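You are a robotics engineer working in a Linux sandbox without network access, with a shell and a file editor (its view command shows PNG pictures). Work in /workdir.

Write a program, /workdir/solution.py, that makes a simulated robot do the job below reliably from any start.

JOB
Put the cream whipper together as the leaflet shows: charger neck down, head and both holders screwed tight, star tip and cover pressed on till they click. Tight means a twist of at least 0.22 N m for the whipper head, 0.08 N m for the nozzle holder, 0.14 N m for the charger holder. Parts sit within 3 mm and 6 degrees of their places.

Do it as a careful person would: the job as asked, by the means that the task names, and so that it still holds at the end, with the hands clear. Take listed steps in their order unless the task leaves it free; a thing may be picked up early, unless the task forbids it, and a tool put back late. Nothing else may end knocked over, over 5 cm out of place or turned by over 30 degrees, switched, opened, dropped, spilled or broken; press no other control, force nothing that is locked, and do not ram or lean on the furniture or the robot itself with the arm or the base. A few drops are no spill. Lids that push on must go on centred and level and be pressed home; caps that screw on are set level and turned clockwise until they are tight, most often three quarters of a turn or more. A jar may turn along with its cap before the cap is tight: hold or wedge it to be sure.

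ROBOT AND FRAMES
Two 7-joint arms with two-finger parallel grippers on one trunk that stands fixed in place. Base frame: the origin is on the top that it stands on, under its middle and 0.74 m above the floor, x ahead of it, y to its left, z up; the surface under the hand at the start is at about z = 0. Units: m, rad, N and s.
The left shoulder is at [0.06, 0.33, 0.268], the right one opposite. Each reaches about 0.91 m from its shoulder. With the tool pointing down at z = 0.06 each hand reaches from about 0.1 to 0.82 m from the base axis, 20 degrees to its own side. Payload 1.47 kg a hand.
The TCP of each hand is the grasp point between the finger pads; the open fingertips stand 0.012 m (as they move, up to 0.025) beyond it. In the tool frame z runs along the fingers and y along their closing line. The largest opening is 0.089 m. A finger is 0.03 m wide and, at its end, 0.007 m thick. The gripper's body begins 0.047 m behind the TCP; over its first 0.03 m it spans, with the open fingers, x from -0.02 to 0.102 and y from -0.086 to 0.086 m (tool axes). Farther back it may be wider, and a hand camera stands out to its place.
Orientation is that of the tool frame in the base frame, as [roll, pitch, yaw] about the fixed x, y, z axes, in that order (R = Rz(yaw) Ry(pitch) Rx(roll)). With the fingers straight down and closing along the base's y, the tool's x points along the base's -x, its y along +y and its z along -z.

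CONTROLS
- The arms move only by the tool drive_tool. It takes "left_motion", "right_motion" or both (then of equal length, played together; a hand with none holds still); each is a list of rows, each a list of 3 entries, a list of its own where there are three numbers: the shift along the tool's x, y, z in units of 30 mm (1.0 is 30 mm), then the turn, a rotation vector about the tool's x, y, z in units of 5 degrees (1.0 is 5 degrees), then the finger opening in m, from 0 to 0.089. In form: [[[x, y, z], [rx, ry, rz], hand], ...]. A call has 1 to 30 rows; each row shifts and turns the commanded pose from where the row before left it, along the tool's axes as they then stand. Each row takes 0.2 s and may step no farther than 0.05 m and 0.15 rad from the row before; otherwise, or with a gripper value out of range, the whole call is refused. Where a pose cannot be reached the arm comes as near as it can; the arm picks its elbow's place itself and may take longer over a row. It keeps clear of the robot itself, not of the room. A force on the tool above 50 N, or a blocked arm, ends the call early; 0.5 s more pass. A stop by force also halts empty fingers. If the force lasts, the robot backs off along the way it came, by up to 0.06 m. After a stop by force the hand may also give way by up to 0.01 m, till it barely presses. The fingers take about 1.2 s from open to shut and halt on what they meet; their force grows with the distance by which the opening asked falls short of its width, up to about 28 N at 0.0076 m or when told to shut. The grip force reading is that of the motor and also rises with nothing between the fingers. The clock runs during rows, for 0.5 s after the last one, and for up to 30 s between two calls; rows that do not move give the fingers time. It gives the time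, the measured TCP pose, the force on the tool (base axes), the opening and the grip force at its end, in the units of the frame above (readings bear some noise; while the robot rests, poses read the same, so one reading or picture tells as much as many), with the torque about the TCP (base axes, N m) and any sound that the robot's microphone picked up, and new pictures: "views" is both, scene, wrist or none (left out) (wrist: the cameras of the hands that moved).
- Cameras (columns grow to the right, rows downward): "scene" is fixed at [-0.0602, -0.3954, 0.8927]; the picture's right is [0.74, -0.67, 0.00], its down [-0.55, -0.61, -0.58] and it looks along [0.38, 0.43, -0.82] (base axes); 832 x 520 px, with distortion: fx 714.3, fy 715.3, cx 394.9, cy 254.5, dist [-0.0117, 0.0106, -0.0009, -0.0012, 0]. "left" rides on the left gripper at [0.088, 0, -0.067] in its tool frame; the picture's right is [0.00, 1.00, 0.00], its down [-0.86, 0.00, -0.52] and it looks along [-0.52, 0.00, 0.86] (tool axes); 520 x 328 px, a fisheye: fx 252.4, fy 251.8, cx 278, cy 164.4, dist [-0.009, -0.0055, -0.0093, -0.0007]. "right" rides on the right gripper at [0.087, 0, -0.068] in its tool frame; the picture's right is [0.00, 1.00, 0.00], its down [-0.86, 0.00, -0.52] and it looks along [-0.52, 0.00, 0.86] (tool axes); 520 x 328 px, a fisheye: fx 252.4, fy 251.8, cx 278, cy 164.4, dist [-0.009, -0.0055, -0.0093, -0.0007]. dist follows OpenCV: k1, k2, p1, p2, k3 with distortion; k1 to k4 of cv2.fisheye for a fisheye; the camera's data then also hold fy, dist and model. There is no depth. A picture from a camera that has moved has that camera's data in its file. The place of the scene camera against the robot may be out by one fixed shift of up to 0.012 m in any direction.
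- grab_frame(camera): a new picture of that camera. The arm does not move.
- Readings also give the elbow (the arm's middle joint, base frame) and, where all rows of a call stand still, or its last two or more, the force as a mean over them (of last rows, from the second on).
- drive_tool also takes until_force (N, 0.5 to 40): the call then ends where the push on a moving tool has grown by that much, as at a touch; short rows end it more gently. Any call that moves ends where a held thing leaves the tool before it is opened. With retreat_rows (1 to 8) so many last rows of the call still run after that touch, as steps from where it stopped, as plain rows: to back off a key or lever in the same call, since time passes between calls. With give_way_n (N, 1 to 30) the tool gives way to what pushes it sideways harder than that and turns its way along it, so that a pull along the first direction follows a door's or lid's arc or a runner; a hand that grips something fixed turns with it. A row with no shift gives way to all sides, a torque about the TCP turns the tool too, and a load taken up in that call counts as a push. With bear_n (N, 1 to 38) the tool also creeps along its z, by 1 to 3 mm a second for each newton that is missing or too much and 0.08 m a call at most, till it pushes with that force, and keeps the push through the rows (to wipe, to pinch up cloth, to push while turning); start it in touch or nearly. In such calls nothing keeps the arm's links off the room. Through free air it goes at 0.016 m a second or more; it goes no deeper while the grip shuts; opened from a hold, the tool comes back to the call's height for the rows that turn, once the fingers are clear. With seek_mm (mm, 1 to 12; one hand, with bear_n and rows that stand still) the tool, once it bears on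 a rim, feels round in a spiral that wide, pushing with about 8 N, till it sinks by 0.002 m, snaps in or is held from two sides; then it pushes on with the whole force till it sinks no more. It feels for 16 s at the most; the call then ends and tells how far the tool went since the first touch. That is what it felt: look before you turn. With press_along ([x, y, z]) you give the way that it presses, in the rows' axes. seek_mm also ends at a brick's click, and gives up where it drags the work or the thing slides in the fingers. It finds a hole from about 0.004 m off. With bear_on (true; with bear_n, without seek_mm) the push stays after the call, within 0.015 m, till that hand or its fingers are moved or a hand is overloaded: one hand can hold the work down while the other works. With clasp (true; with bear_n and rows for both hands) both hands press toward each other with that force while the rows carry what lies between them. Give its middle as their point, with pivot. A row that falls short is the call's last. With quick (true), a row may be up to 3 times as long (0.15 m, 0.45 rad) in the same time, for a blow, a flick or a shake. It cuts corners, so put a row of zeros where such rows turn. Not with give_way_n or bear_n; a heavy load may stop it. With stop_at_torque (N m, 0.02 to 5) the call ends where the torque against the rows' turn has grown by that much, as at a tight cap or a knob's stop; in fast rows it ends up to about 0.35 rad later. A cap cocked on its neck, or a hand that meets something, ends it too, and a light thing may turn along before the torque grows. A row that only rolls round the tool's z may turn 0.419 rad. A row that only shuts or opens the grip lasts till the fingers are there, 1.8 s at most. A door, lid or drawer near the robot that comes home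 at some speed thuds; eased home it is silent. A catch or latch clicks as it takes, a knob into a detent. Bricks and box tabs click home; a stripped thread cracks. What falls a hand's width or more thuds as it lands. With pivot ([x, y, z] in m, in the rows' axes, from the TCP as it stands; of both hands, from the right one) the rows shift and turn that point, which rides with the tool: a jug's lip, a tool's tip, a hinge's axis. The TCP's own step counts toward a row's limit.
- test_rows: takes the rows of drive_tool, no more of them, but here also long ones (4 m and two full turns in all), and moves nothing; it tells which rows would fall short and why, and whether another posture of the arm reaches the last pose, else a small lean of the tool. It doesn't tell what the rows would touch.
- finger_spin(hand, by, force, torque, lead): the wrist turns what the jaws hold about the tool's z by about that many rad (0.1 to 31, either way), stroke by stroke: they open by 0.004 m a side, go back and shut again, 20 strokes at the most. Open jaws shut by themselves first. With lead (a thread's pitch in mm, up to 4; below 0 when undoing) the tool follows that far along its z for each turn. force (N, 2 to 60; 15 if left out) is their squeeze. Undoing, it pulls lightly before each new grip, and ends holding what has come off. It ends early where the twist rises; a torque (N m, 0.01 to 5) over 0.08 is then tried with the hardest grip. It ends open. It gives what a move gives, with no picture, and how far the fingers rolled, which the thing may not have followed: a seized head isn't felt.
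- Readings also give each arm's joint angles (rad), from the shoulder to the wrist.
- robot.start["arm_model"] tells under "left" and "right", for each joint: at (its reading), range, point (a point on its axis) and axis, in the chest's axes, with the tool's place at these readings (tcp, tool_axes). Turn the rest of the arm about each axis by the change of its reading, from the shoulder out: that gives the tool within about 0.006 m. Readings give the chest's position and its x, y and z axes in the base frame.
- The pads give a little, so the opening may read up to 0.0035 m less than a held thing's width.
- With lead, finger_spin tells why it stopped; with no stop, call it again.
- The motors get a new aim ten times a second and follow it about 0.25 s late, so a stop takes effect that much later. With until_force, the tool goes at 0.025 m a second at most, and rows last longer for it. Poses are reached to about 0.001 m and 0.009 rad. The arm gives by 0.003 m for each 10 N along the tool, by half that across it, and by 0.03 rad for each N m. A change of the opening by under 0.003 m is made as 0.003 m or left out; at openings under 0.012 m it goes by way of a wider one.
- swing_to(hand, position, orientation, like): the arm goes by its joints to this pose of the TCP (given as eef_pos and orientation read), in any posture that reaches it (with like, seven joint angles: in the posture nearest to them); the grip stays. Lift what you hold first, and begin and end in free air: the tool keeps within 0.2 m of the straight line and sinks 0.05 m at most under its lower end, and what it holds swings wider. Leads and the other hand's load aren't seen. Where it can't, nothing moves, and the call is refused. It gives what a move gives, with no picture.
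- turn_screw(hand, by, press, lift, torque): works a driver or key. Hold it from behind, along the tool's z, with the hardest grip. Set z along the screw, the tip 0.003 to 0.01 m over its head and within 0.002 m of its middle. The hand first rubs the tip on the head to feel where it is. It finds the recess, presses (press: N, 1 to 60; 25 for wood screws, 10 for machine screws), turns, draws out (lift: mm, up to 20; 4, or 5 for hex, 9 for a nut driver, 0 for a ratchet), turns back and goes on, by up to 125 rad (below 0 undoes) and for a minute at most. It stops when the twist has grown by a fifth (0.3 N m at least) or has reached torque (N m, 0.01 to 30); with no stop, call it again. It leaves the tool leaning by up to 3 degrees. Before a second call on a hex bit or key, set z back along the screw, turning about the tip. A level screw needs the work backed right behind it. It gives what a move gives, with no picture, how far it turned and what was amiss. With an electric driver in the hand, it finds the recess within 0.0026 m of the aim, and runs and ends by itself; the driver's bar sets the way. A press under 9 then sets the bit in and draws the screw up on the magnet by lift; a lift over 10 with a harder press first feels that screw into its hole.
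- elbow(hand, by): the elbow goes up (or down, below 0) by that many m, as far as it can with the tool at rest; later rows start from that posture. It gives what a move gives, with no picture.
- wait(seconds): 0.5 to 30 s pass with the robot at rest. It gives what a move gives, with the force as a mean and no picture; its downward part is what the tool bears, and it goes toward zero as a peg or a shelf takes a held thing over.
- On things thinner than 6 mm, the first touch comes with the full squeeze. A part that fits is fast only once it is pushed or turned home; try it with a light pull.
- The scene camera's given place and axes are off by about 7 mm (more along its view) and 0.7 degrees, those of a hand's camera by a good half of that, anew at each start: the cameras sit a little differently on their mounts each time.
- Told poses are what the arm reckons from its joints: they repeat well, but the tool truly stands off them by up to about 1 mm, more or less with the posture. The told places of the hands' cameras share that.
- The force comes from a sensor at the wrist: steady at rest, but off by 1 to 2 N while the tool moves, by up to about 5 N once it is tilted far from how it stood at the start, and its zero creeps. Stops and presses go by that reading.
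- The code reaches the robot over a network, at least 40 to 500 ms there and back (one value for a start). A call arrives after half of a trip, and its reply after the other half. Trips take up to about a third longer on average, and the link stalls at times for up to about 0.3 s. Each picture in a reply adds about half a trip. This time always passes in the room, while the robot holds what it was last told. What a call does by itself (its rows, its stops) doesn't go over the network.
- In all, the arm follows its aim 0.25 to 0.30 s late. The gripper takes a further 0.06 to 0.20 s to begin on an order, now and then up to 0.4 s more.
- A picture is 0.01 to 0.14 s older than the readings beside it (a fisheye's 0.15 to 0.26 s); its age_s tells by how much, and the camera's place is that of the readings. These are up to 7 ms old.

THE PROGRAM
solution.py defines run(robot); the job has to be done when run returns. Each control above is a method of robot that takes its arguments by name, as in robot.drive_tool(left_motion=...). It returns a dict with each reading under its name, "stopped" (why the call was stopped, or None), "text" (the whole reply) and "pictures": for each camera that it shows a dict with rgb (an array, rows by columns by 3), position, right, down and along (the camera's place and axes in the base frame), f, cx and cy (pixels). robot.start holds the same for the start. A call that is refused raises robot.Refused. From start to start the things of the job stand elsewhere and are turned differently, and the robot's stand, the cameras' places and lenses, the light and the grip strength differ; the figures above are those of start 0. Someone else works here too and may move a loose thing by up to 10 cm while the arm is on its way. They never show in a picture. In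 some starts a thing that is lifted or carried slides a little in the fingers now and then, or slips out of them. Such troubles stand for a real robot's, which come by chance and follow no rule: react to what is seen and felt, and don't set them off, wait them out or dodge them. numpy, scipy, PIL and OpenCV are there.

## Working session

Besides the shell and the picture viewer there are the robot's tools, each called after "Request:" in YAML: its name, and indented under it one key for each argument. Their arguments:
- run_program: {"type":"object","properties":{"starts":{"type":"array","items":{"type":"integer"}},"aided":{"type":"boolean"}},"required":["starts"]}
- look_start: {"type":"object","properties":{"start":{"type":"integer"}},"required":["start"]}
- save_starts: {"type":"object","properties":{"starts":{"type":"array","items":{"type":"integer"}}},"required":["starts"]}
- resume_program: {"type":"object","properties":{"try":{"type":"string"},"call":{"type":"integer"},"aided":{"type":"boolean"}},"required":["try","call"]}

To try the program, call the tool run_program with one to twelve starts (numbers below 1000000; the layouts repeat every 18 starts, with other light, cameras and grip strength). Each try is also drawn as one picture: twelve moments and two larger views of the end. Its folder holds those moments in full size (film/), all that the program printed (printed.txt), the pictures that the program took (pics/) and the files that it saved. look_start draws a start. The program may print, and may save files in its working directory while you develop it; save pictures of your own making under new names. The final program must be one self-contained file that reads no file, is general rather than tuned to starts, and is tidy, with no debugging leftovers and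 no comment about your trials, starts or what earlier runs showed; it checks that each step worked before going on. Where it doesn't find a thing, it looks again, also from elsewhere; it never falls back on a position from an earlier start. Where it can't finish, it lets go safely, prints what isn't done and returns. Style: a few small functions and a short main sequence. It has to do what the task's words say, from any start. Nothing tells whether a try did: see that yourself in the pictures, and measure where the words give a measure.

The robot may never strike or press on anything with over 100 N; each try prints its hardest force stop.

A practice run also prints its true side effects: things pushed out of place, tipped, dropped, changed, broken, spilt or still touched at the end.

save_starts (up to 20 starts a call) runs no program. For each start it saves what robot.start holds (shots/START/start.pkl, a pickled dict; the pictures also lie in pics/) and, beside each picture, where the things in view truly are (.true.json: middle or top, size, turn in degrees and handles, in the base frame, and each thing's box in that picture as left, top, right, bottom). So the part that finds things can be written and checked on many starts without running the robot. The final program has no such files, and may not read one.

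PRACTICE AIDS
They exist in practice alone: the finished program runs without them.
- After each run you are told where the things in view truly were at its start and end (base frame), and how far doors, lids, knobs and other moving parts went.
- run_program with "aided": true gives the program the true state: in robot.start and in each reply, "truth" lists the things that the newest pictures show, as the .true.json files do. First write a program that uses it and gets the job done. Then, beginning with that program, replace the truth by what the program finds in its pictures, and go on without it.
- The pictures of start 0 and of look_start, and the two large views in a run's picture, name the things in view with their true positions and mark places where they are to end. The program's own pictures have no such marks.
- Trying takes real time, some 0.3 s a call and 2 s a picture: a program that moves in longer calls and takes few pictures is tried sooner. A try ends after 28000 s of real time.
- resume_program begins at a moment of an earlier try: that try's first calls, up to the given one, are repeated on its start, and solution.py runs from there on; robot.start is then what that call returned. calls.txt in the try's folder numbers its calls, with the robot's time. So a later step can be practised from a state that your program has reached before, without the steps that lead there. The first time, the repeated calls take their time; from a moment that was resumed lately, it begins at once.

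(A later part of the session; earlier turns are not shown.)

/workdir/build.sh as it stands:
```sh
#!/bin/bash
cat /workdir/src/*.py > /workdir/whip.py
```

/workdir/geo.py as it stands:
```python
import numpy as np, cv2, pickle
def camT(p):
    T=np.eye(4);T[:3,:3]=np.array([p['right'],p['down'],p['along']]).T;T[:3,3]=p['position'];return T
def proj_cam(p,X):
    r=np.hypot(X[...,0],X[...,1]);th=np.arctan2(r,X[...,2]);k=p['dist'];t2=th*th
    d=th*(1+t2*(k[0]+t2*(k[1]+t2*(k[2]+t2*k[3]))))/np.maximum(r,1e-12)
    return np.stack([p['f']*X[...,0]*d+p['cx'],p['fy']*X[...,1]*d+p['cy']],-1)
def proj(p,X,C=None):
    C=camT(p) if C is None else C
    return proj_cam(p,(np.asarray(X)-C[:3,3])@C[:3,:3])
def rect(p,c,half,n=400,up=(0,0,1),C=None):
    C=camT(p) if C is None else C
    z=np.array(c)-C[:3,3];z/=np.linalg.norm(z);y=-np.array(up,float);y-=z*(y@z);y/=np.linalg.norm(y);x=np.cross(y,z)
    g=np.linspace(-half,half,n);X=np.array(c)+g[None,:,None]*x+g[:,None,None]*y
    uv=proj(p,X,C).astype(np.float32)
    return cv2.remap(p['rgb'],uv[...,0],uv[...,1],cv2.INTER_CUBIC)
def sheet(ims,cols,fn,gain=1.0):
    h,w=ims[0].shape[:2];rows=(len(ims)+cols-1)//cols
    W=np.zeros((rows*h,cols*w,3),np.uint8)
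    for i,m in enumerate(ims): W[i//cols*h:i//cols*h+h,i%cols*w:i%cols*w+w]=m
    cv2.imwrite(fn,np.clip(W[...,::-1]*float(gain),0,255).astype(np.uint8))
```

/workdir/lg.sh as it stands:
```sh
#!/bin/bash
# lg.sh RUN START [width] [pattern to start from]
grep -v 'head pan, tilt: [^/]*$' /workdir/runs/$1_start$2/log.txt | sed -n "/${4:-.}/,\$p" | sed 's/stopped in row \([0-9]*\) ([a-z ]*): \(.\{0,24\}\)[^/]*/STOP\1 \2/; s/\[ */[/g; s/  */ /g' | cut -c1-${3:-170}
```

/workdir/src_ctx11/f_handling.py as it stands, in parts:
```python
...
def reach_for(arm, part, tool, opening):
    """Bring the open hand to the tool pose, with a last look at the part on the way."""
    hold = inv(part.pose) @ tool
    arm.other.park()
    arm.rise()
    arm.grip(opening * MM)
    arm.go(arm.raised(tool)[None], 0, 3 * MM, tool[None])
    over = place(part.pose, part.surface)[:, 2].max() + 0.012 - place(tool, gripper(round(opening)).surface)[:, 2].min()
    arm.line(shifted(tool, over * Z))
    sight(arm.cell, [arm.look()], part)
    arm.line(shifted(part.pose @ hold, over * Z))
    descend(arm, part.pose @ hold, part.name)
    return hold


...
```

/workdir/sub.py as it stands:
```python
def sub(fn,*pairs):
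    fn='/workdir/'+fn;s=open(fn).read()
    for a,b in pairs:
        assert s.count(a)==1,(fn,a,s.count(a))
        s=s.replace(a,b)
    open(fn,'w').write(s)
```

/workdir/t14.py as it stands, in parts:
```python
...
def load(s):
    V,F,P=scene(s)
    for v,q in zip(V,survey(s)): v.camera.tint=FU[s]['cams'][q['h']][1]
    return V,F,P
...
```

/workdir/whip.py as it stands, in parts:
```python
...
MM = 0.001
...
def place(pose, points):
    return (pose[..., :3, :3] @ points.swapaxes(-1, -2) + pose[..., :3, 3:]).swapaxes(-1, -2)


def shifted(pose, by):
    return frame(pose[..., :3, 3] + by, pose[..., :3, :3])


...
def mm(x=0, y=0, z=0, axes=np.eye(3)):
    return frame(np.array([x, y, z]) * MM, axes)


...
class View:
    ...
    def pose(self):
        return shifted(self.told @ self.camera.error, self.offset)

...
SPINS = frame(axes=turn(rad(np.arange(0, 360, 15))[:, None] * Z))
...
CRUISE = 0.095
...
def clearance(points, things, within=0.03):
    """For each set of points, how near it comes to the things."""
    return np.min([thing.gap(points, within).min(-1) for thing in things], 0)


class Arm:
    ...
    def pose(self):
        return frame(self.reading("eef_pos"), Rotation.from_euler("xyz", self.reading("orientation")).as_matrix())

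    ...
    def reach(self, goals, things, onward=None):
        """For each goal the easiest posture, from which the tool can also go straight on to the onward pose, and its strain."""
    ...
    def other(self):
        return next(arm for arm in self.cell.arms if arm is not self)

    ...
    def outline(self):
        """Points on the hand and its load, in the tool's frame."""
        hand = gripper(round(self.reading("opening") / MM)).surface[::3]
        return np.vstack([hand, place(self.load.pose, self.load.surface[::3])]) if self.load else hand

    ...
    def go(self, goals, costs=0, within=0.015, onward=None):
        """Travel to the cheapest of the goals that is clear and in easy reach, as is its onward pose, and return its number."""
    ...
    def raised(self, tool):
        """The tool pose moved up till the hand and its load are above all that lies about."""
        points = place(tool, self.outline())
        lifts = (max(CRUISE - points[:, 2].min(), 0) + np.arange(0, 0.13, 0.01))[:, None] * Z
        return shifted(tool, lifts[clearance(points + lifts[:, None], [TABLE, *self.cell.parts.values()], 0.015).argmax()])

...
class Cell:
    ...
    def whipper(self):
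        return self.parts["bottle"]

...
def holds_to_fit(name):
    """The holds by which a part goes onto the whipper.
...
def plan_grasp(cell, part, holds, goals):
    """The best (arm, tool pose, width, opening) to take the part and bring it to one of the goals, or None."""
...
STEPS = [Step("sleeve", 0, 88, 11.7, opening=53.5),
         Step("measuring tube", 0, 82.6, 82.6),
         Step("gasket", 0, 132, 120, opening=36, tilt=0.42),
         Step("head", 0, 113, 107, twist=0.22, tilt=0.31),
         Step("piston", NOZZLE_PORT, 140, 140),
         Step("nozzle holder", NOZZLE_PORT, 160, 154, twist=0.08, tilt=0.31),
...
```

```bash
cd /workdir; ./lg.sh 083 2013 200 | head -40; ls runs/083_start2013 | head -30; cat plan_test.py | head -40; cat devrun.py
```

```text
 note sleeve 0.69 at[116.8 207.1 29.3] err[-1.2 1.1 0.3] tilt16/14
 note gasket 0.58 at[320.8 281. 21. ] err[0.8 1. -1. ] tilt5/0
 note charger 0.63 at[306. -86.4 41.6] err[-0. -0.4 -0.4] tilt1/0
 note star tip 0.51 at[155.3 -245.7 17.3] err[-1.7 -0.7 0.3] tilt100/99
 note charger holder 0.79 at[131.8 -91.3 24.8] err[-1.2 -0.3 0.8] tilt90/91
 note bottle 0.56 at[206. 6.6 59.9] err[-0. -0.4 0.9] tilt0/0
 note piston 0.63 at[266.6 -251.6 27.4] err[-0.4 -0.6 -0.6] tilt1/0
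 note head 0.46 at[376.8 195.9 38.7] err[0.8 0.9 0.7] tilt1/0
 note measuring tube 0.56 at[286.1 364.7 20.5] err[0.1 0.7 1.5] tilt82/82
 note cover 0.63 at[371.3 -164.4 19.8] err[-0.7 -1.4 0.8] tilt91/89
 note nozzle holder 0.26 at[338.5 -201.2 20.6] err[-0.5 -0.2 0.6] tilt89/90
 #54 survey cpu34
 note bottle 0.61 at[206.4 6.9 60.8] err[0.4 -0.1 1.8] tilt0/0
 note charger holder 0.56 at[133.2 -90.9 25.8] err[0.2 0.1 1.8] tilt91/91
 #67 review bottle cpu0
=== sleeve #67 t136 wall301
 note sleeve 0.67 at[117.6 206.4 29.4] err[-0.4 0.4 0.4] tilt14/14
 #78 review sleeve cpu0
 plan sleeve left lean30 z41 w7+16 cpu7
 #79 TROUBLE the left arm finds no free way <run>fit_part>put_on>fetch>pick>reach_for>go>
Trouble with the sleeve: the left arm finds no free way.
 #79 > take_stock
 note bottle 0.60 at[206.3 6.9 60.8] err[0.3 -0.1 1.8] tilt0/0
 note charger holder 0.55 at[133.3 -90.8 26. ] err[0.3 0.2 2. ] tilt90/91
 #92 review bottle cpu0
 note sleeve 0.67 at[117.6 206.5 29.4] err[-0.4 0.5 0.4] tilt14/14
 #103 review sleeve cpu0
 plan sleeve left lean30 z41 w7+16 cpu7
 #104 TROUBLE the left arm finds no free way <run>fit_part>put_on>fetch>pick>reach_for>go>
Trouble with the sleeve: the left arm finds no free way.
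 #104 > take_stock
 note bottle 0.64 at[206.4 6.8 60.9] err[0.4 -0.2 1.9] tilt0/0
 note charger holder 0.58 at[133.2 -91.2 25.6] err[0.2 -0.2 1.6] tilt91/91
 #117 review bottle cpu0
 note sleeve 0.67 at[117.6 206.5 29.3] err[-0.4 0.5 0.3] tilt14/14
 #128 review sleeve cpu0
 plan sleeve left lean30 z41 w7+16 cpu7
 #129 TROUBLE the left arm finds no free way <run>fit_part>put_on>fetch>pick>reach_for>go>
Trouble with the sleeve: the left arm finds no free way.
 #129 > take_stock
calls.txt
calls_full.txt
ck_charger.pkl
ck_charger_holder.pkl
ck_cover.pkl
ck_gasket.pkl
ck_head.pkl
ck_measuring_tube.pkl
ck_nozzle_holder.pkl
ck_piston.pkl
ck_sleeve.pkl
ck_star_tip.pkl
film
film.png
log.txt
lu0223.pkl
lu0228.pkl
lu0277.pkl
lu0282.pkl
lu0365.pkl
lu0370.pkl
lu0449.pkl
lu0454.pkl
lu0572.pkl
lu0577.pkl
lu0582.pkl
lu0624.pkl
lu0629.pkl
lu0740.pkl
lu0745.pkl
# planning test: kinematic fake, vision stubbed
import os,warnings;warnings.simplefilter("ignore")
import sys,io,pickle,time,traceback,types
from fake import *
import whip as W
from multiprocessing import Pool
GT=pickle.load(open('gt.pkl','rb'))
class F2(Fake):
    def __init__(s,start):
        super().__init__(start);s.block={'left':0,'right':0};s.notes=[]
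    def drive_tool(s,left_motion=None,right_motion=None,**k):
        h='left' if left_motion else 'right';a=s.arm(h);T=a.pose;q=a.posture[None];rows=left_motion or right_motion
        assert 1<=len(rows)<=30
        for sh,r,o in rows:
            assert norm(sh)*0.03<0.0501 and 0<=o<=0.089,(sh,r,o)
            T=T@frame(np.array(sh)*0.03,turn(np.array(r)*rad(5)));q,ok=a.solve(T[None],q,ease=0)
            if not ok[0]:
                d=norm(a.chain(q)[0][0][:3,3]-T[:3,3])
                if d>1e-3 or Rotation.from_matrix(a.chain(q)[0][0][:3,:3].T@T[:3,:3]).magnitude()>0.13: s.notes.append(f'short {h} {d*1e3:.0f}mm {np.round(q[0],1)} {sys._getframe(4).f_code.co_name}');break
        s.put(h,q[0],T);s.state[h+'_opening']=max(o,s.block[h])
        if o>s.block[h]+1e-3: s.block[h]=0
        if 'bear_n' not in k and (sys._getframe(3).f_code.co_name=='wind_back' or 'until_force' not in k and np.any([r[0] for r in rows])):
            P=place(T,a.outline())
            for t in a.obstacles():
                if (g:=clearance(P,[t]))<-0.001: s.notes.append(f'HIT {h} {t.name} {g*1e3:.0f} in {sys._getframe(4).f_code.co_name}')
        return s.out(0.7+0.2*len(rows))
def one(st):
    rb=F2(st);G=GT[st];out=io.StringIO();sys.stdout=out;t0=time.time();W.RNG=np.random.default_rng(0)
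    parts={m.name:m.at(G['parts'][m.name]) for m in TN.values()}
    for n in('sleeve','gasket'):
        if parts[n].axis[2]<-0.5: parts[n]=parts[n].at(parts[n].pose@mm(0,0,parts[n].solids[0][0].height*1e3,turn(np.pi*X)))
    W.find_furniture=lambda v:[f.at(p) for f,p in zip((LEFT_BOARD,RIGHT_BOARD,LEAFLET),G['F'])]
    W.search=lambda v,p,sc:(0.6,parts[p.name]);W.best_fit=lambda v,ps,sc:(0.6,ps[0]);W.refined=lambda v,p,sc:(0.6,p)
    W.fit=lambda v,loose,*a,**k:[0.6]*len(loose);W.nearest_views=lambda *a:[];W.Arm.look=lambda a,o=0:rb.out(1.2) and types.SimpleNamespace(offset=0)
    def inspect(cell,step,views):
        z=cell.seats[step.name][2,3]*1e3 if step.name in cell.seats else None
        cell.mount(step.name,mm(step.x,0,step.seat if z is not None or (step.name=='sleeve' and st%2) else step.rest))
    W.inspect=inspect
    def push(arm,most,enough):
        if most>20: arm.cell.clicked=True
# development wrapper around whip.py: log, overlays, checkpoints
import os
for k in('OMP_NUM_THREADS','OPENBLAS_NUM_THREADS','MKL_NUM_THREADS'): os.environ[k]='1'
import resource,sys,time,pickle,traceback,warnings
sys.path.insert(0,'/workdir')
import numpy as np,cv2
cv2.setNumThreads(1)
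import whip as W
from whip import *
from dev import overlay,TN
import geo
np.set_printoptions(precision=1,suppress=True,linewidth=200)
NT={v.name:k for k,v in TN.items()}
S=dict(n=0,cell=None,pic=0,truth={},verbose=False,t=0)
def P(*a): print(*a,flush=True)
def caller(skip=('call','drive','line','grip','swing','go','rise','park','descend')):
    return next((f.name for f in traceback.extract_stack()[::-1] if 'whip.py' in f.filename and f.name not in skip and f.name[0]!='<'),'?')
class Rec:
    def __init__(s,robot): s.r=robot;s.start=robot.start;s.Refused=robot.Refused;s.full=open('calls_full.txt','w',buffering=1)
    def __getattr__(s,name):
        f=getattr(s.r,name)
        def call(**k):
            S['n']+=1
            if time.time()-S['w0']>S.get('cap',1e9): P('CAP');raise SystemExit
            try: r=f(**k)
            except s.Refused as e: P(f"  #{S['n']} {name} REFUSED {e} like{np.round(k.get('like',0),2).tolist()} from{np.round(S['cell'].state[k.get('hand','left')+'_joint angles'],2).tolist()}");raise
            S['t']=r.get('time',S['t'])
            for t in (r.get('truth') or []): S['truth'][t['name']]=t
            if name=='grab_frame': return r
            h=k.get('hand') or ('left' if 'left_motion' in k else 'right')
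            opt={a:(np.round(b,2).tolist() if np.ndim(b) else b) for a,b in k.items() if 'motion' not in a and a not in('hand','like','position','orientation')}
            known=('stops so far','time','left_','right_','chest','joint','left joints allow','right joints allow','truth','head pan')
            extra=' / '.join(l for l in r['text'].split('\n') if l.strip() and not l.startswith(known))
            line=f"  #{S['n']} {r['time']:.0f}s w{time.time()-S['w0']:.0f} {caller()} {name[:5]} {h[0]} {opt or ''} p{np.array(r[h+'_eef_pos'])*1e3} F{np.round(r[h+'_ft_force'],1)} Mz{r[h+'_ft_torque'][2]:.3f} o{r[h+'_opening']*1e3:.1f} g{r[h+'_gripper_force']:.0f} j7 {r[h+'_joint angles'][6]:.2f} {extra[:300]}"
            s.full.write(line+'\n')
            if extra and not('torque' in extra and caller()=='wind_on') and not(caller()=='dab' and 'force on the tool' in extra): P(line)
            return r
        return call
def err(part):
    t=S['truth'].get(NT.get('bottle' if part.name=='whipper' else part.name))
    if not t: return ''
    c=place(part.pose,(PARTS['bottle'] if part.name=='whipper' else part).middle[None])[0]
    return f" err{(c-t['centre'])*1e3} tilt{np.degrees(np.arccos(part.axis[2].clip(-1,1))):.0f}/{t['tilt']}"
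def sheet(tag,views,things,half=0.05,others=()):
    S['pic']+=1
    try:
        c=things[0].centre;ims=[overlay(v,things,c,half,300,others) for v in views[:4]]
        geo.sheet(ims,len(ims),f"o{S['n']:04d}_{tag.replace(' ','_')}.jpg")
    except Exception as e: P('sheet failed',e)
def wrap(name,after=None,before=None,owner=W):
    o=getattr(owner,name)
    def f(*a,**k):
        if before: before(*a,**k)
        t=time.process_time();r=o(*a,**k)
        if after: after(r,time.process_time()-t,*a,**k)
        return r
    setattr(owner,name,f)
def a_note(r,dt,cell,name,score,part,least=SEEN):
    if part is None: return P(f'   note {name} none')
    if caller(('note',))=='review' and name!=S.get('reviewing') and score>least and 'err' in err(part) and norm(place(part.pose,part.middle[None])[0]-S['truth'][NT[name]]['centre'])<0.003: return
    P(f"   note {name} {score:.2f}{'' if score>least else ' REJ'} at{part.centre*1e3}{err(part)}")
wrap('note',a_note)
def a_review(r,dt,cell,views,name):
    P(f"  #{S['n']} review {name} cpu{dt:.0f}")
    if name in cell.parts: sheet('rev_'+name,views,[cell.parts[name]],max(0.04,cell.parts[name].size*1.2),cell.things)
wrap('review',a_review,lambda cell,views,name:S.update(reviewing=name))
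wrap('survey',lambda r,dt,*a,**k:P(f"  #{S['n']} survey cpu{dt:.0f}"))
ofit=W.fit
def fit_(views,loose,*a,**k):
    who=sys._getframe(1).f_code.co_name
    if who not in('sight','find_in_hand','inspect'): return ofit(views,loose,*a,**k)
    b=[t.pose for t in loose];r=ofit(views,loose,*a,**k);th=list(loose)
    if who=='inspect' and len(th)==1: return r
    if who=='sight' and r[0]>0.35 and norm(th[0].pose[:3,3]-b[0][:3,3])<0.002: return r
    txt=' | '.join(f"{t.name} {m:.2f} d{(t.pose[:3,3]-p[:3,3])*1e3}{err(t)}" for t,m,p in zip(th,r,b))
    if len(th)==2: rel=inv(th[1].pose)@th[0].pose;txt+=f" rel{rel[:3,3]*1e3} tilt{np.degrees(np.arccos(th[0].axis[2].clip(-1,1))):.1f}"
    P(f"  #{S['n']} {who} {txt}")
    sheet(who+'_'+th[0].name,views,th,max(0.04,th[0].size*1.2),S['cell'].furniture)
    return r
W.fit=fit_
def b_find(arm,views):
    S['before']=arm.carried[0].pose
    try: pickle.dump(dict(views=[(v.lens,v.camera,v.hand.pose,round(arm.cell.arms[k if arm.side=='left' else 1-k].reading('opening')*1e3)) for k,v in enumerate(views)],offset=views[1].offset,grasped=arm.grasped,pose=arm.pose,load=(arm.load.name,arm.load.pose),seats=arm.cell.seats,whipper=arm.cell.whipper.pose,truth=S['truth']),open(f"lu{S['n']:04d}.pkl",'wb'))
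    except Exception as e: P('dump failed',e)
def a_find(r,dt,arm,views):
    d=inv(S['before'])@r.pose;a=np.degrees(np.arccos(d[2,2].clip(-1,1)))
    if a>2 or norm(d[:3,3])>0.003: P(f"   in hand moved {d[:3,3]*1e3} {a:.0f}deg")
wrap('find_in_hand',a_find,b_find)
def a_plan(r,dt,cell,part,holds,goals):
    if not r: return P(f'   plan {part.name} none cpu{dt:.0f}')
    h=inv(part.pose)@r[1]@frame(fingertip(r[2]*MM)*Z)
    P(f'   plan {part.name} {r[0].side} lean{np.degrees(np.arccos(-h[2,2].clip(-1,1))):.0f} z{h[2,3]*1e3:.0f} w{r[2]:.0f}+{r[3]-r[2]:.0f} cpu{dt:.0f}')
wrap('plan_grasp',a_plan)
wrap('pick',lambda r,dt,part,*a:P(f"  #{S['n']} picked {part.name} o{r.reading('opening')*1e3:.1f}"))
wrap('lower',lambda r,dt,arm,step:P(f"  #{S['n']} lower {r} z{(arm.carried[0].pose[2,3]-arm.cell.whipper.pose[2,3])*1e3:.1f} F{arm.reading('ft_force')}"))
wrap('push',lambda r,dt,arm,most,e:P(f"  #{S['n']} push<{most} clicked {arm.cell.clicked} z{arm.pose[2,3]*1e3:.1f}"))
wrap('wind_on',lambda r,dt,arm,*a:P(f"  #{S['n']} t{S['t']:.0f} stroke {r} z{arm.pose[2,3]*1e3:.1f} o{arm.reading('opening')*1e3:.1f} roll {arm.roll(arm.posture):.2f} free{np.degrees(arm.cell.free_thread):.0f} Mz{arm.reading('ft_torque')[2]-a[1]:.3f}"))
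for n in('put_down','unpeg','shift_aside','take_stock','press_home','screw_tight'): wrap(n,None,lambda *a,n=n:P(f"  #{S['n']} > {n}"))
wrap('route',lambda r,dt,a,g,e:(dt>4 or not len(r)) and P(f'   route{e} {a.side} cpu{dt:.0f} n{len(r)} {caller(("route","go"))}'),owner=W.Arm)
def tinit(e,*a):
    P(f"  #{S['n']} TROUBLE {a[0][:150]} <"+'>'.join(f'{f.name}' for f in traceback.extract_stack()[:-1] if 'whip.py' in f.filename)[-80:]+'>');Exception.__init__(e,*a)
W.Trouble.__init__=tinit
def checkpoint(cell,name):
    rb=cell.robot;cell.robot=None;st=cell.state;cell.state={k:v for k,v in st.items() if k!='pictures'}
    pickle.dump((cell,S['n'],S['truth']),open(f"ck_{name.replace(' ','_')}.pkl",'wb'));cell.robot=rb;cell.state=st
def b_fit(cell,step):
    checkpoint(cell,step.name);P(f"=== {step.name} #{S['n']} t{S['t']:.0f} wall{time.time()-S['w0']:.0f}")
    if step.name==S.get('until'): raise SystemExit
wrap('fit_part',None,b_fit)
def run(robot,resume=None,until=None,cap=6500):
    S['cap']=cap
    sys.stdout=open('log.txt','w',buffering=1);sys.stderr=sys.stdout;S['w0']=time.time();S['until']=until;rb=Rec(robot);init=W.Cell.__init__
    def cinit(c,r):
        if resume:
            old,S['n'],S['truth']=pickle.load(open(resume,'rb'));c.__dict__.update(old.__dict__);c.robot=r;c.state=robot.start
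            for a in c.arms: a.cell=c;a.__dict__.setdefault('barred',[])
        else: init(c,r)
        S['cell']=c
    W.Cell.__init__=cinit
    if resume:
        W.get_bearings=lambda c:None;name=resume.split('ck_')[1][:-4].replace('_',' ');W.STEPS[:]=W.STEPS[[s.name for s in W.STEPS].index(name):]
    try: W.run(rb)
    except SystemExit: pass
    except Exception: traceback.print_exc(file=sys.stdout)
    P('TILTS '+' '.join(f"{n}:{t['tilt']}" for n,t in S['truth'].items() if n in TN))
    P(f"END #{S['n']} t{S['t']:.0f} wall{time.time()-S['w0']:.0f} cpu{time.process_time():.0f} rss{resource.getrusage(resource.RUSAGE_SELF).ru_maxrss//1024}")
def restore(robot,ck,n=0):
    sys.stdout=open('log.txt','w',buffering=1);sys.stderr=sys.stdout;S['w0']=time.time()
    c,S['n'],S['truth']=pickle.load(open(ck,'rb'));c.robot=Rec(robot);c.state=robot.start;S['cell']=c;S['n']=n or S['n']
    for a in c.arms: a.opening=a.reading('opening')
    return c
def tr(name):
    t=S['truth'][NT.get(name,name)];return np.array(t['centre']),t['tilt'],t['size']
```

```bash
cd /workdir; cat fake.py; cat > t50.py <<'E'
import os,warnings;warnings.simplefilter("ignore")
import pickle
from fake import *
import whip as W
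from whip import *
np.set_printoptions(precision=2,suppress=True,linewidth=200)
c,n,truth=pickle.load(open('runs/083_start2013/ck_sleeve.pkl','rb'))
part=c.parts['sleeve']
step=STEPS[0]
plan=plan_grasp(c,part,holds_to_fit('sleeve'),c.whipper.pose@mm(0,0,88)@SPINS)
arm,tool,width,opening=plan
print(arm.side,tool,width,opening)
c.state[arm.side+'_opening']=opening*MM
up=arm.raised(tool);print((up-tool)[2,3])
things=[*c.room,*c.things,arm.other.parked]
for lift in np.arange(0.04,0.2,0.015):
    g=shifted(tool,lift*Z)[None]
    print(round(lift,3),clearance(place(g,arm.outline()),things),arm.reach(g,things,tool[None]))
E
python t50.py
```

```text
# kinematic stand-in for the robot (no physics, no pictures)
from dev import *
import pickle
class Fake:
    class Refused(Exception): pass
    def __init__(s,start):
        s.start=pickle.load(open(f'/workdir/shots/{start}/start.pkl','rb'));s.state={k:v for k,v in s.start.items()};s.state['stopped']=None;s.n=0;s.t=0;s.cell=None
    def arm(s,h): return s.cell.arms[h=='right']
    def put(s,h,q,T=None):
        T=s.arm(h).chain(np.array(q)[None])[0][0] if T is None else T
        s.state[h+'_joint angles']=list(q);s.state[h+'_eef_pos']=list(T[:3,3]);s.state[h+'_orientation']=list(Rotation.from_matrix(T[:3,:3]).as_euler('xyz'))
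    def out(s,dt): s.n+=1;s.t+=dt;s.state['time']=s.t;s.state['text']='';return dict(s.state)
    def swing_to(s,hand,position,orientation,like): s.put(hand,like);return s.out(2)
    def drive_tool(s,left_motion=None,right_motion=None,**k):
        h='left' if left_motion else 'right';a=s.arm(h);T=a.pose;q=a.posture[None]
        for sh,r,o in left_motion or right_motion:
            T=T@frame(np.array(sh)*0.03,turn(np.array(r)*rad(5)));q,ok=a.solve(T[None],q,ease=0)
            if not ok[0]: print('   !! row falls short',h,np.round(q,2))
        s.put(h,q[0],T);s.state[h+'_opening']=o;return s.out(0.7+0.2*len(left_motion or right_motion))
    def wait(s,seconds): return s.out(seconds)
    def grab_frame(s,camera):
        a=s.arm(camera);C=a.pose@a.camera.told;p=dict(s.start['pictures'][camera]);p.update(position=C[:3,3],right=C[:3,0],down=C[:3,1],along=C[:3,2])
        return dict(s.out(0.5),pictures={camera:p})
left [[ 0.61  0.43  0.66  0.11]
 [ 0.4  -0.89  0.21  0.18]
 [ 0.68  0.14 -0.72  0.07]
 [ 0.    0.    0.    1.  ]] 7.3 23.3
0.05775705440310916
0.04 [0.03] (array([[ 2.27, -0.56, -0.26,  2.98, -0.63,  1.4 ,  2.93]]), array([inf]))
0.055 [0.03] (array([[ 2.32, -0.62, -0.29,  2.97, -0.63,  1.48,  2.93]]), array([inf]))
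0.07 [0.03] (array([[ 1.15, -1.12,  1.08,  2.99,  0.23,  1.33,  2.05]]), array([2.64]))
0.085 [0.03] (array([[ 1.16, -1.15,  1.03,  2.97,  0.18,  1.37,  2.03]]), array([2.63]))
0.1 [0.03] (array([[ 1.15, -1.19,  0.99,  2.95,  0.16,  1.42,  1.99]]), array([2.65]))
0.115 [0.03] (array([[ 1.13, -1.23,  0.96,  2.92,  0.13,  1.46,  1.96]]), array([2.67]))
0.13 [0.03] (array([[ 2.34, -0.8 , -0.21,  2.84, -0.57,  1.77,  2.83]]), array([inf]))
0.145 [0.03] (array([[ 2.32, -0.82, -0.19,  2.81, -0.55,  1.81,  2.8 ]]), array([inf]))
0.16 [0.03] (array([[ 2.31, -0.83, -0.16,  2.78, -0.54,  1.85,  2.77]]), array([inf]))
0.175 [0.03] (array([[ 2.29, -0.84, -0.13,  2.74, -0.53,  1.89,  2.74]]), array([inf]))
0.19 [0.03] (array([[ 2.26, -0.85, -0.1 ,  2.71, -0.53,  1.92,  2.7 ]]), array([inf]))
```

```bash
cd /workdir; grep -h TROUBLE runs/083_start*/log.txt runs/068_start*/log.txt | sed 's/#[0-9]* //' | cut -c1-150 | sort | uniq -c | sort -rn | head -30; ./lg.sh 083 2011 170 '=== gasket' | sed '/=== head/,$d' | head -60
```

```text
     21   TROUBLE the right arm refused: it found no way there; nothing moved <run>fit_part>put_on>fetch>shift_aside>put_down>go>swing>call>
     10   TROUBLE the right arm refused: it found no way there; nothing moved <run>fit_part>put_on>go>swing>call>
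      7   TROUBLE the left arm finds no free way <run>fit_part>take_stock>locate>survey>go>
      7   TROUBLE the bottle is not to be found <run>fit_part>take_stock>locate>
      5   TROUBLE the right arm finds no free way <run>fit_part>take_stock>locate>survey>go>
      5   TROUBLE the left arm finds no free way <run>fit_part>put_on>fetch>pick>reach_for>go>
      3   TROUBLE the right arm finds no free way <run>fit_part>put_on>go>
      3   TROUBLE the right arm finds no free way <run>fit_part>put_on>fetch>locate>survey>go>
      3   TROUBLE the left arm finds no free way <run>fit_part>put_on>fetch>locate>survey>go>
      3   TROUBLE the gasket has not gone home <run>fit_part>press_home>
      2   TROUBLE the star tip does not sit right <run>fit_part>put_on>check>
      2   TROUBLE the right arm finds no free way <run>fit_part>screw_tight>bottle_held>park>park>go>
      2   TROUBLE the piston does not sit right <run>fit_part>put_on>check>
      2   TROUBLE the measuring tube slipped out of the fingers <run>fit_part>put_on>fetch>pick>
      2   TROUBLE the head slipped out of the fingers <run>fit_part>put_on>line_up>
      2   TROUBLE the cover is not where it was <run>fit_part>put_on>fetch>pick>reach_for>sight>
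      2   TROUBLE stopped (right hand): the held thing left the tool; the commanded pose is now the measured one <run>fit_part>put_on>go>swing>
      2   TROUBLE stopped (left hand): the held thing left the tool; the commanded pose is now the measured one <run>fit_part>put_on>go>swing>
      1   TROUBLE the whipper is not where it was <run>fit_part>put_on>line_up>register>sight>
      1   TROUBLE the star tip does not sit right <run>fit_part>press_home>check>
      1   TROUBLE the sleeve does not sit right <run>last_look>check>
      1   TROUBLE the right arm refused: it found no way there; nothing moved <run>fit_part>screw_tight>bottle_held>park>park>go>swing>call>
      1   TROUBLE the right arm finds no free way <run>last_look>look_round>park>park>go>
      1   TROUBLE the right arm finds no free way <run>last_look>clear_hands>park>go>
      1   TROUBLE the right arm finds no free way <run>fit_part>put_on>fetch>shift_aside>put_down>go>
      1   TROUBLE the piston slipped out of the fingers <run>fit_part>put_on>fetch>pick>
      1   TROUBLE the nozzle holder slipped out of the fingers <run>fit_part>put_on>fetch>pick>
      1   TROUBLE the nozzle holder does not sit right <run>fit_part>put_on>check>
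      1   TROUBLE the left arm refused: it found no way there; nothing moved <run>fit_part>put_on>go>swing>call>
      1   TROUBLE the left arm refused: it found no way there; nothing moved <run>fit_part>put_on>fetch>shift_aside>put_down>go>swing>call>
=== gasket #158 t276 wall525
 note gasket 0.68 at[347.8 239.2 23.9] err[-1.2 0.2 1.9] tilt0/0
 note head 0.52 at[437.7 280.4 36.1] err[-1.3 1.4 1.1] tilt10/11
 #174 review gasket cpu0
 plan gasket none cpu0
 #174 > unpeg
 plan gasket left lean0 z-9 w43+16 cpu0
 #190 327s w571 unpeg drive l {'until_force': 5} p[290.8 194.5 32.8] F[-0.2 0. 0.7] Mz-0.010 o41.3 g0 j7 1.09 STOP8 the force on the tool ch
 note gasket 0.76 at[291.3 195.4 13. ] err[-0.7 0.4 1. ] tilt0/0
 #203 review gasket cpu0
 plan gasket left lean30 z9 w7+16 cpu0
 #215 picked gasket o4.8
 #225 sight whipper 0.42 d[-0.4 2.1 0. ] err[0.6 1. 0. ] tilt0/0
 #225 find_in_hand gasket 0.72 d[1. 0.1 0.1] err[-1.2 -0.2 1.1] tilt1/0 | whipper 0.50 d[0.1 0.1 0. ] err[0.3 1.2 0. ] tilt0/0 rel[-2.6 -1.4 156.6] tilt0.5
 in hand moved [-3.1 1.5 2.6] 1deg
 #230 find_in_hand gasket 0.68 d[0.9 0.1 -0.1] err[-1.5 0.3 0.8] tilt1/1 | whipper 0.48 d[0.1 0. 0. ] err[-0. 1. 0.] tilt0/0 rel[0.5 0.4 139.3] tilt0.7
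 #231 lower True z132.4 F[-0.6 -0.4 -0.1]
 #238 inspect gasket 0.76 d[0.4 -0. -0.1] err[-0.3 0. 0.9] tilt19/19 | whipper 0.51 d[0.2 -0.1 0. ] err[0.2 0.9 0. ] tilt0/0 rel[-0.2 -0.3 127.6] tilt19.4
 #238 > press_home
 #249 sight whipper 0.45 d[2.1 -1.9 0. ] err[2.2 -1. 0. ] tilt0/0
 #268 437s w705 nudge drive r p[270. -52. 150.] F[-0.1 0.5 1.3] Mz0.000 o35.8 g0 j7 -0.95 STOP1 the held thing left the 
 #268 push<37 clicked False z150.0
 #280 inspect gasket 0.70 d[-0.3 0.1 -0.5] err[1.3 -0.9 -0.3] tilt17/17 | whipper 0.58 d[-0.9 0.9 0. ] err[1.3 -0.1 0. ] tilt0/0 rel[1.2 -0.1 126.3] tilt16.8
 #280 TROUBLE the gasket has not gone home <run>fit_part>press_home>
Trouble with the gasket: the gasket has not gone home.
 #280 > take_stock
 note bottle 0.43 at[270.8 -51.4 68.8] err[1.8 -0.3 0.4] tilt1/0
 note cover 0.60 at[264.7 -178.3 18.6] err[1.7 -1.3 -0.4] tilt91/90
 #293 review bottle cpu5
 #293 inspect gasket 0.69 d[-0.8 0.3 -0.5] err[1.3 -1.2 -0.2] tilt17/17 | whipper 0.56 d[-0.3 0.3 0. ] err[1.5 -0.1 0. ] tilt0/0 rel[1.1 -0.3 126.4] tilt17.0
 #293 > press_home
 #324 523s w836 nudge drive r p[271. -52.6 151.2] F[0.2 -1.1 4.4] Mz0.010 o38.1 g0 j7 -0.95 STOP1 the held thing left the 
 #325 525s w841 nudge drive r p[271.6 -51.9 153.1] F[1. 0.5 2.4] Mz0.000 o36.5 g0 j7 -0.95 STOP1 the held thing left the 
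 #325 push<37 clicked False z153.1
 #337 inspect gasket 0.72 d[-0.2 0.1 -0.7] err[1.2 -0.7 0.2] tilt11/11 | whipper 0.55 d[-0.8 1.6 0. ] err[2. -0.3 0. ] tilt0/0 rel[-0.3 -0.5 124.8] tilt10.7
 #337 TROUBLE the gasket has not gone home <run>fit_part>press_home>
Trouble with the gasket: the gasket has not gone home.
 #337 > take_stock
 note bottle 0.49 at[271.2 -50.6 67.3] err[2.3 -0.6 0.6] tilt0/0
 note cover 0.58 at[264.5 -178.3 18.5] err[1.5 -1.3 -0.5] tilt91/90
 #350 review bottle cpu6
 #350 inspect gasket 0.69 d[-0.6 0.3 -0.4] err[1.3 -0.9 0.6] tilt11/11 | whipper 0.55 d[-0.1 0.2 0. ] err[2.1 -0.5 0. ] tilt0/0 rel[-0.2 -0.6 125.2] tilt10.7
 #350 > press_home
 #376 605s w943 nudge drive r p[271.3 -51.7 151.1] F[0.2 0.5 1. ] Mz0.000 o35.5 g0 j7 -0.97 STOP1 the held thing left the 
 #376 push<37 clicked False z151.1
 #388 inspect gasket 0.67 d[-0.1 0.2 -0.7] err[1.6 -0.3 -0.1] tilt1/0 | whipper 0.55 d[-1.2 1.8 0. ] err[1.1 -0.2 0. ] tilt0/0 rel[0.5 -0.1 121.4] tilt0.7
```

```bash
cd /workdir; awk '/#25[0-9] |#26[0-8] |#3[012][0-9] |#36[0-9] |#37[0-6] /' runs/083_start2011/calls_full.txt | grep nudge | sed 's/\[ */[/g; s/  */ /g' | cut -d' ' -f2,8-16 | cut -c1-80; grep -n '"gasket"\|gasket' src/b_shapes.py | head; grep -n 'measuring tube' src/b_shapes.py
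```

```text
#251 p[271.2 -51.1 165.3] F[0.2 0. 0.3] Mz0.000 o36.5 g0
#252 p[271. -51.3 164.2] F[0.3 0. 0.4] Mz0.010 o36.5 g0
#253 p[271.1 -51.4 163.3] F[0.3 0.1 0.5] Mz0.000 o36.5 g0
#254 p[271.1 -50.9 162.3] F[0.1 -0.4 2.9] Mz0.000 o36.5 g0
#255 p[271.1 -50.9 161.8] F[-0.6 -0.8 4.2] Mz0.000 o36.5 g1
#256 p[271.4 -51.4 161.1] F[-1.3 -1.8 6.6] Mz0.010 o36.8 g1
#257 p[271.1 -51.5 159.6] F[-1.7 0.1 6.6] Mz-0.020 o36.8 g1
#258 p[270.4 -51.6 156. ] F[-1.3 -0.5 2.4] Mz0.000 o36.8
#259 p[270.3 -51.4 155.1] F[-1.5 -0.5 3. ] Mz0.000 o36.8
#260 p[270.3 -52. 152.5] F[-0.7 -0.3 0.8] Mz0.000 o36.5 g0
#261 p[270.1 -51.8 150.7] F[-0.4 -0.3 2.3] Mz-0.010 o36.5 g0
#262 p[270.5 -51.6 150.4] F[0.1 -0.5 4.1] Mz-0.010 o36.5 g0
#263 p[270.4 -51.5 150.6] F[0.2 -0.4 6.1] Mz-0.010 o36.8 g2
#264 p[270.3 -51.3 149.8] F[-0.7 -0.5 6.7] Mz-0.010 o36.8 g2
#265 p[270.7 -50.9 149.6] F[-0.7 -2.1 9.6] Mz-0.020 o37.1 g3
#266 p[270.9 -51.3 149.3] F[-1.6 -1.1 11.7] Mz-0.010 o37.8 g4
#267 p[270.4 -51.4 149.5] F[-0.7 -1. 8.3] Mz-0.010 o36.8 g2
#268 p[270. -52. 150.] F[-0.1 0.5 1.3] Mz0.000 o35.8 g0
#302 p[272. -51.7 163.6] F[-0.3 0.1 0.5] Mz0.000 o35.5 g0
#303 p[271.8 -51.5 162.7] F[0.2 -0.1 0.1] Mz0.000 o35.5 g0
#304 p[272.3 -51.4 161.3] F[0. -0.4 2.6] Mz0.010 o35.5 g0
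#305 p[272.4 -51.3 161.2] F[-0.8 -1.1 5.2] Mz0.020 o35.5 g0
#306 p[272.2 -51.3 160.5] F[-0.8 -1.3 6.2] Mz0.020 o35.8 g1
#307 p[271.9 -51.3 160.2] F[-0.8 -1.5 8.4] Mz0.030 o35.8 g1
#308 p[271.6 -51.1 159.8] F[-1.6 -2.4 10.6] Mz0.030 o36.5 g2
#309 p[272.1 -50.8 159.6] F[-2.6 -4. 14.6] Mz0.040 o36.8 g4
#310 p[271.2 -51.1 159.5] F[-4.7 -2. 15.9] Mz0.000 o37.1 g3
#311 p[270.9 -50.9 157.3] F[-3.6 -1.8 13.7] Mz-0.020 o38.1 g4
#312 p[271.3 -50.2 157.1] F[-2.8 -1.3 15.1] Mz0.000 o38.4 g4
#313 p[271.6 -49.8 157. ] F[-3.1 -2. 18.4] Mz-0.010 o38.4
#314 p[271.4 -50.5 156.6] F[-3.6 -1.7 19.9] Mz0.000 o38.4 g6
#315 p[271.6 -49.6 156.5] F[-3.3 -2.4 22. ] Mz-0.030 o38.7
#316 p[271. -50.3 156.4] F[-4.2 -2.4 23.7] Mz-0.010 o39.0 g7
#317 p[271.1 -49.8 156.2] F[-4.3 -3. 27.4] Mz-0.020 o39.7 g8
#318 p[271. -49.9 156. ] F[-4.5 -3. 29.1] Mz-0.020 o40.0
#319 p[271.9 -51. 152.4] F[-0.4 -2.3 24.9] Mz-0.020 o40.3 g8
#320 p[271.9 -50.9 152.3] F[-1.2 -3. 26.6] Mz-0.010 o40.6 g9
#321 p[272.7 -50.3 151.4] F[0.2 -3.5 28.7] Mz0.010 o41.6 g11
#322 p[273.8 -50.4 150.6] F[2.8 -2.1 27.2] Mz-0.040 o41.6 g11
#323 p[274. -50.3 153.7] F[4. 1. 22.9] Mz0.030 o29.4 g5
#324 p[271. -52.6 151.2] F[0.2 -1.1 4.4] Mz0.010 o38.1 g0
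#325 p[271.6 -51.9 153.1] F[1. 0.5 2.4] Mz0.000 o36.5 g0
#360 p[272.1 -51.4 158.8] F[0.1 -0.1 0.5] Mz0.010 o35.5 g0
#361 p[271.7 -51.5 157.7] F[0. 0.1 0.6] Mz0.010 o35.5 g0
#362 p[271.9 -51.3 157.6] F[0.4 0.3 2.7] Mz0.010 o35.5 g0
#363 p[272.3 -51.1 157.3] F[-0.7 -1.5 6.7] Mz0.020 o35.8 g1
#364 p[272.4 -51. 156.1] F[-0.4 -0.8 7.1] Mz0.020 o35.8 g1
#365 p[272.4 -50.9 155.2] F[-2.4 -0.4 6.8] Mz0.020 o36.5 g2
#366 p[272.1 -51.1 152.6] F[-0.8 -0.6 6.7] Mz0.020 o35.8 g1
#367 p[272.2 -51.1 152.3] F[-1.7 0.3 7.7] Mz0.020 o35.8 g1
#368 p[272.3 -50.9 152.1] F[-1.6 -2.2 10.7] Mz0.020 o35.8 g2
#369 p[272.5 -50.7 152.2] F[-2.9 -1.5 12.4] Mz0.020 o36.5 g3
#370 p[272.4 -50.6 152. ] F[-1.7 -3.4 16.1] Mz0.040 o36.8
#371 p[272.7 -50.5 151.7] F[-3. -2.6 17.7] Mz0.040 o37.1 g4
#372 p[272.8 -50.8 150.4] F[-2.1 -1.7 17. ] Mz0.020 o37.1
#373 p[272.4 -51. 150.5] F[-0.2 1.1 10.7] Mz0.020 o35.8 g2
#374 p[272. -51.3 150.7] F[0.8 2.1 6.8] Mz0.020 o35.8 g1
#375 p[271.8 -51.3 150.7] F[1.2 1.2 4.7] Mz0.010 o35.8 g2
#376 p[271.3 -51.7 151.1] F[0.2 0.5 1. ] Mz0.000 o35.5
32:GASKET = turned("gasket", (16.3, 0), (21.4, 0), (21.4, 5), (16.3, 5))
44:SQUAT = ("sleeve", "measuring tube", "gasket", "head")
30:TUBE = turned("measuring tube", (12.3, 0), (15, 0), (17, 4), (17, 35.4), (21.2, 35.4), (21.2, 37.4), (14.6, 37.4),
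44:SQUAT = ("sleeve", "measuring tube", "gasket", "head")
```

```bash
cd /workdir; cp -r src src_ctx12; python - <<'E'
from sub import sub
sub('src/f_handling.py',("    arm.go(arm.raised(tool)[None], 0, 3 * MM, tool[None])\n","    arm.go(np.array([arm.raised(tool), shifted(tool, CRUISE * Z)]), np.arange(2), 3 * MM, np.array([tool, tool]))\n"))
E
./build.sh; sed -n 40,200p plan_test.py; nproc
```

```text
        if most>20: arm.cell.clicked=True
    W.push=push
    cnt=[0]
    def wind_on(arm,tight,zero):
        a=2.6-arm.roll(arm.posture);n=int(a/0.3)+1;arm.drive([(0*Z,a/n*Z)]*n,bear_n=3);cnt[0]+=a;print(f' st{np.degrees(a):.0f}',end='')
        op0=sys._getframe(1).f_locals['opening']*1e3;room=min(clearance(place(arm.pose@sp,gripper(round(op)).surface),[arm.other.hand]) for sp in SPINS for op in (op0,arm.reading('opening')*1e3));rb.notes.append(f'handgap{room*1e3:.0f}')
        if cnt[0]>6*np.pi:
            arm.drive([(0*Z,(6*np.pi-cnt[0])/n*Z)]*n,bear_n=3);cnt[0]=0;rb.t+=45;return True
    W.wind_on=wind_on
    W.register=lambda *a:None;W.gauge=lambda *a:None;W.find_in_hand=lambda arm,v:arm.carried[0]
    og=O['grip']
    def grip(arm,o):
        fn=sys._getframe(1)
        if fn.f_code.co_name=='pick' and o==0: rb.block[arm.side]=fn.f_locals['width']*MM
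        if fn.f_code.co_name=='bottle_held' and o<0.05: rb.block[arm.side]=0.051;print(f' [hold {arm.side} az{np.degrees(bearing(-arm.pose[:3,2])):.0f} {np.min(fn.f_locals["costs"],1).round(1)}]',end='')
        if fn.f_code.co_name in('screw_tight','stroke') and o==0: rb.block[arm.side]=bands(fn.f_locals['step'].name)[0][0]
        og(arm,o)
        if fn.f_code.co_name=='touch_lightly': rb.state[arm.side+'_gripper_force']=1.5
    W.Arm.grip=grip
    def plan(cell,part,holds,goals):
        t=time.time();r=O['plan_grasp'](cell,part,holds,goals)
        if r: h=inv(part.pose)@r[1]@frame(fingertip(r[2]*MM)*Z);print(f' ({r[0].side[0]} lean{np.degrees(np.arccos(-h[2,2].clip(-1,1))):.0f} z{h[2,3]*1e3:.0f} w{r[2]:.0f}+{r[3]-r[2]:.0f} {time.time()-t:.0f}s)',end='')
        else: print(f' (none {time.time()-t:.0f}s)',end='')
        return r
    W.plan_grasp=plan
    def fit_part(cell,step):
        print(f'\n   {step.name}:',end='');t=time.time();O['fit_part'](cell,step);print(f' {rb.t:.0f}s cpu{time.time()-t:.0f}',*dict.fromkeys(rb.notes),end='');rb.notes.clear()
    W.fit_part=fit_part
    def route(a,goal,e):
        t=time.time();r=O['route'](a,goal,e)
        if time.time()-t>3 or not len(r): rb.notes.append(f'route{e} {a.side} {time.time()-t:.0f}s n{len(r)} {sys._getframe(2).f_code.co_name}'+(f' {np.round(a.posture,1)}>{np.round(goal,1)}' if VERB else ''))
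        return r
    W.Arm.route=route
    def tinit(e,*a):
        print(' <'+'>'.join(f'{f.name}:{f.lineno}' for f in traceback.extract_stack()[:-1] if 'whip' in f.filename)[-110:]+'>',end='');Exception.__init__(e,*a)
        if VERB and any(os.environ['V'] in (f.name,'1') for f in traceback.extract_stack()): c=rb.cell;c.robot=None;pickle.dump(c,open(f'/tmp/cell{st}.pkl','wb'));c.robot=rb;raise SystemError
    W.Trouble.__init__=tinit
    def init(c,robot): rb.cell=c;O['init'](c,robot)
    W.Cell.__init__=init
    try: W.run(rb)
    except SystemError: print(*rb.notes)
    except Exception: print(traceback.format_exc()[-400:])
    sys.stdout=sys.__stdout__
    return f'== {st} cpu {time.time()-t0:.0f} calls {rb.n} t {rb.t:.0f}'+out.getvalue()
VERB=bool(os.environ.get("V"))
O=dict(route=W.Arm.route,grip=W.Arm.grip,plan_grasp=W.plan_grasp,fit_part=W.fit_part,init=W.Cell.__init__)
if __name__=='__main__':
    with Pool(int(os.environ.get("NP",2))) as p:
        for r in p.imap(one,[int(a) for a in sys.argv[1:]] or range(18)): print(r,flush=True)
2
```

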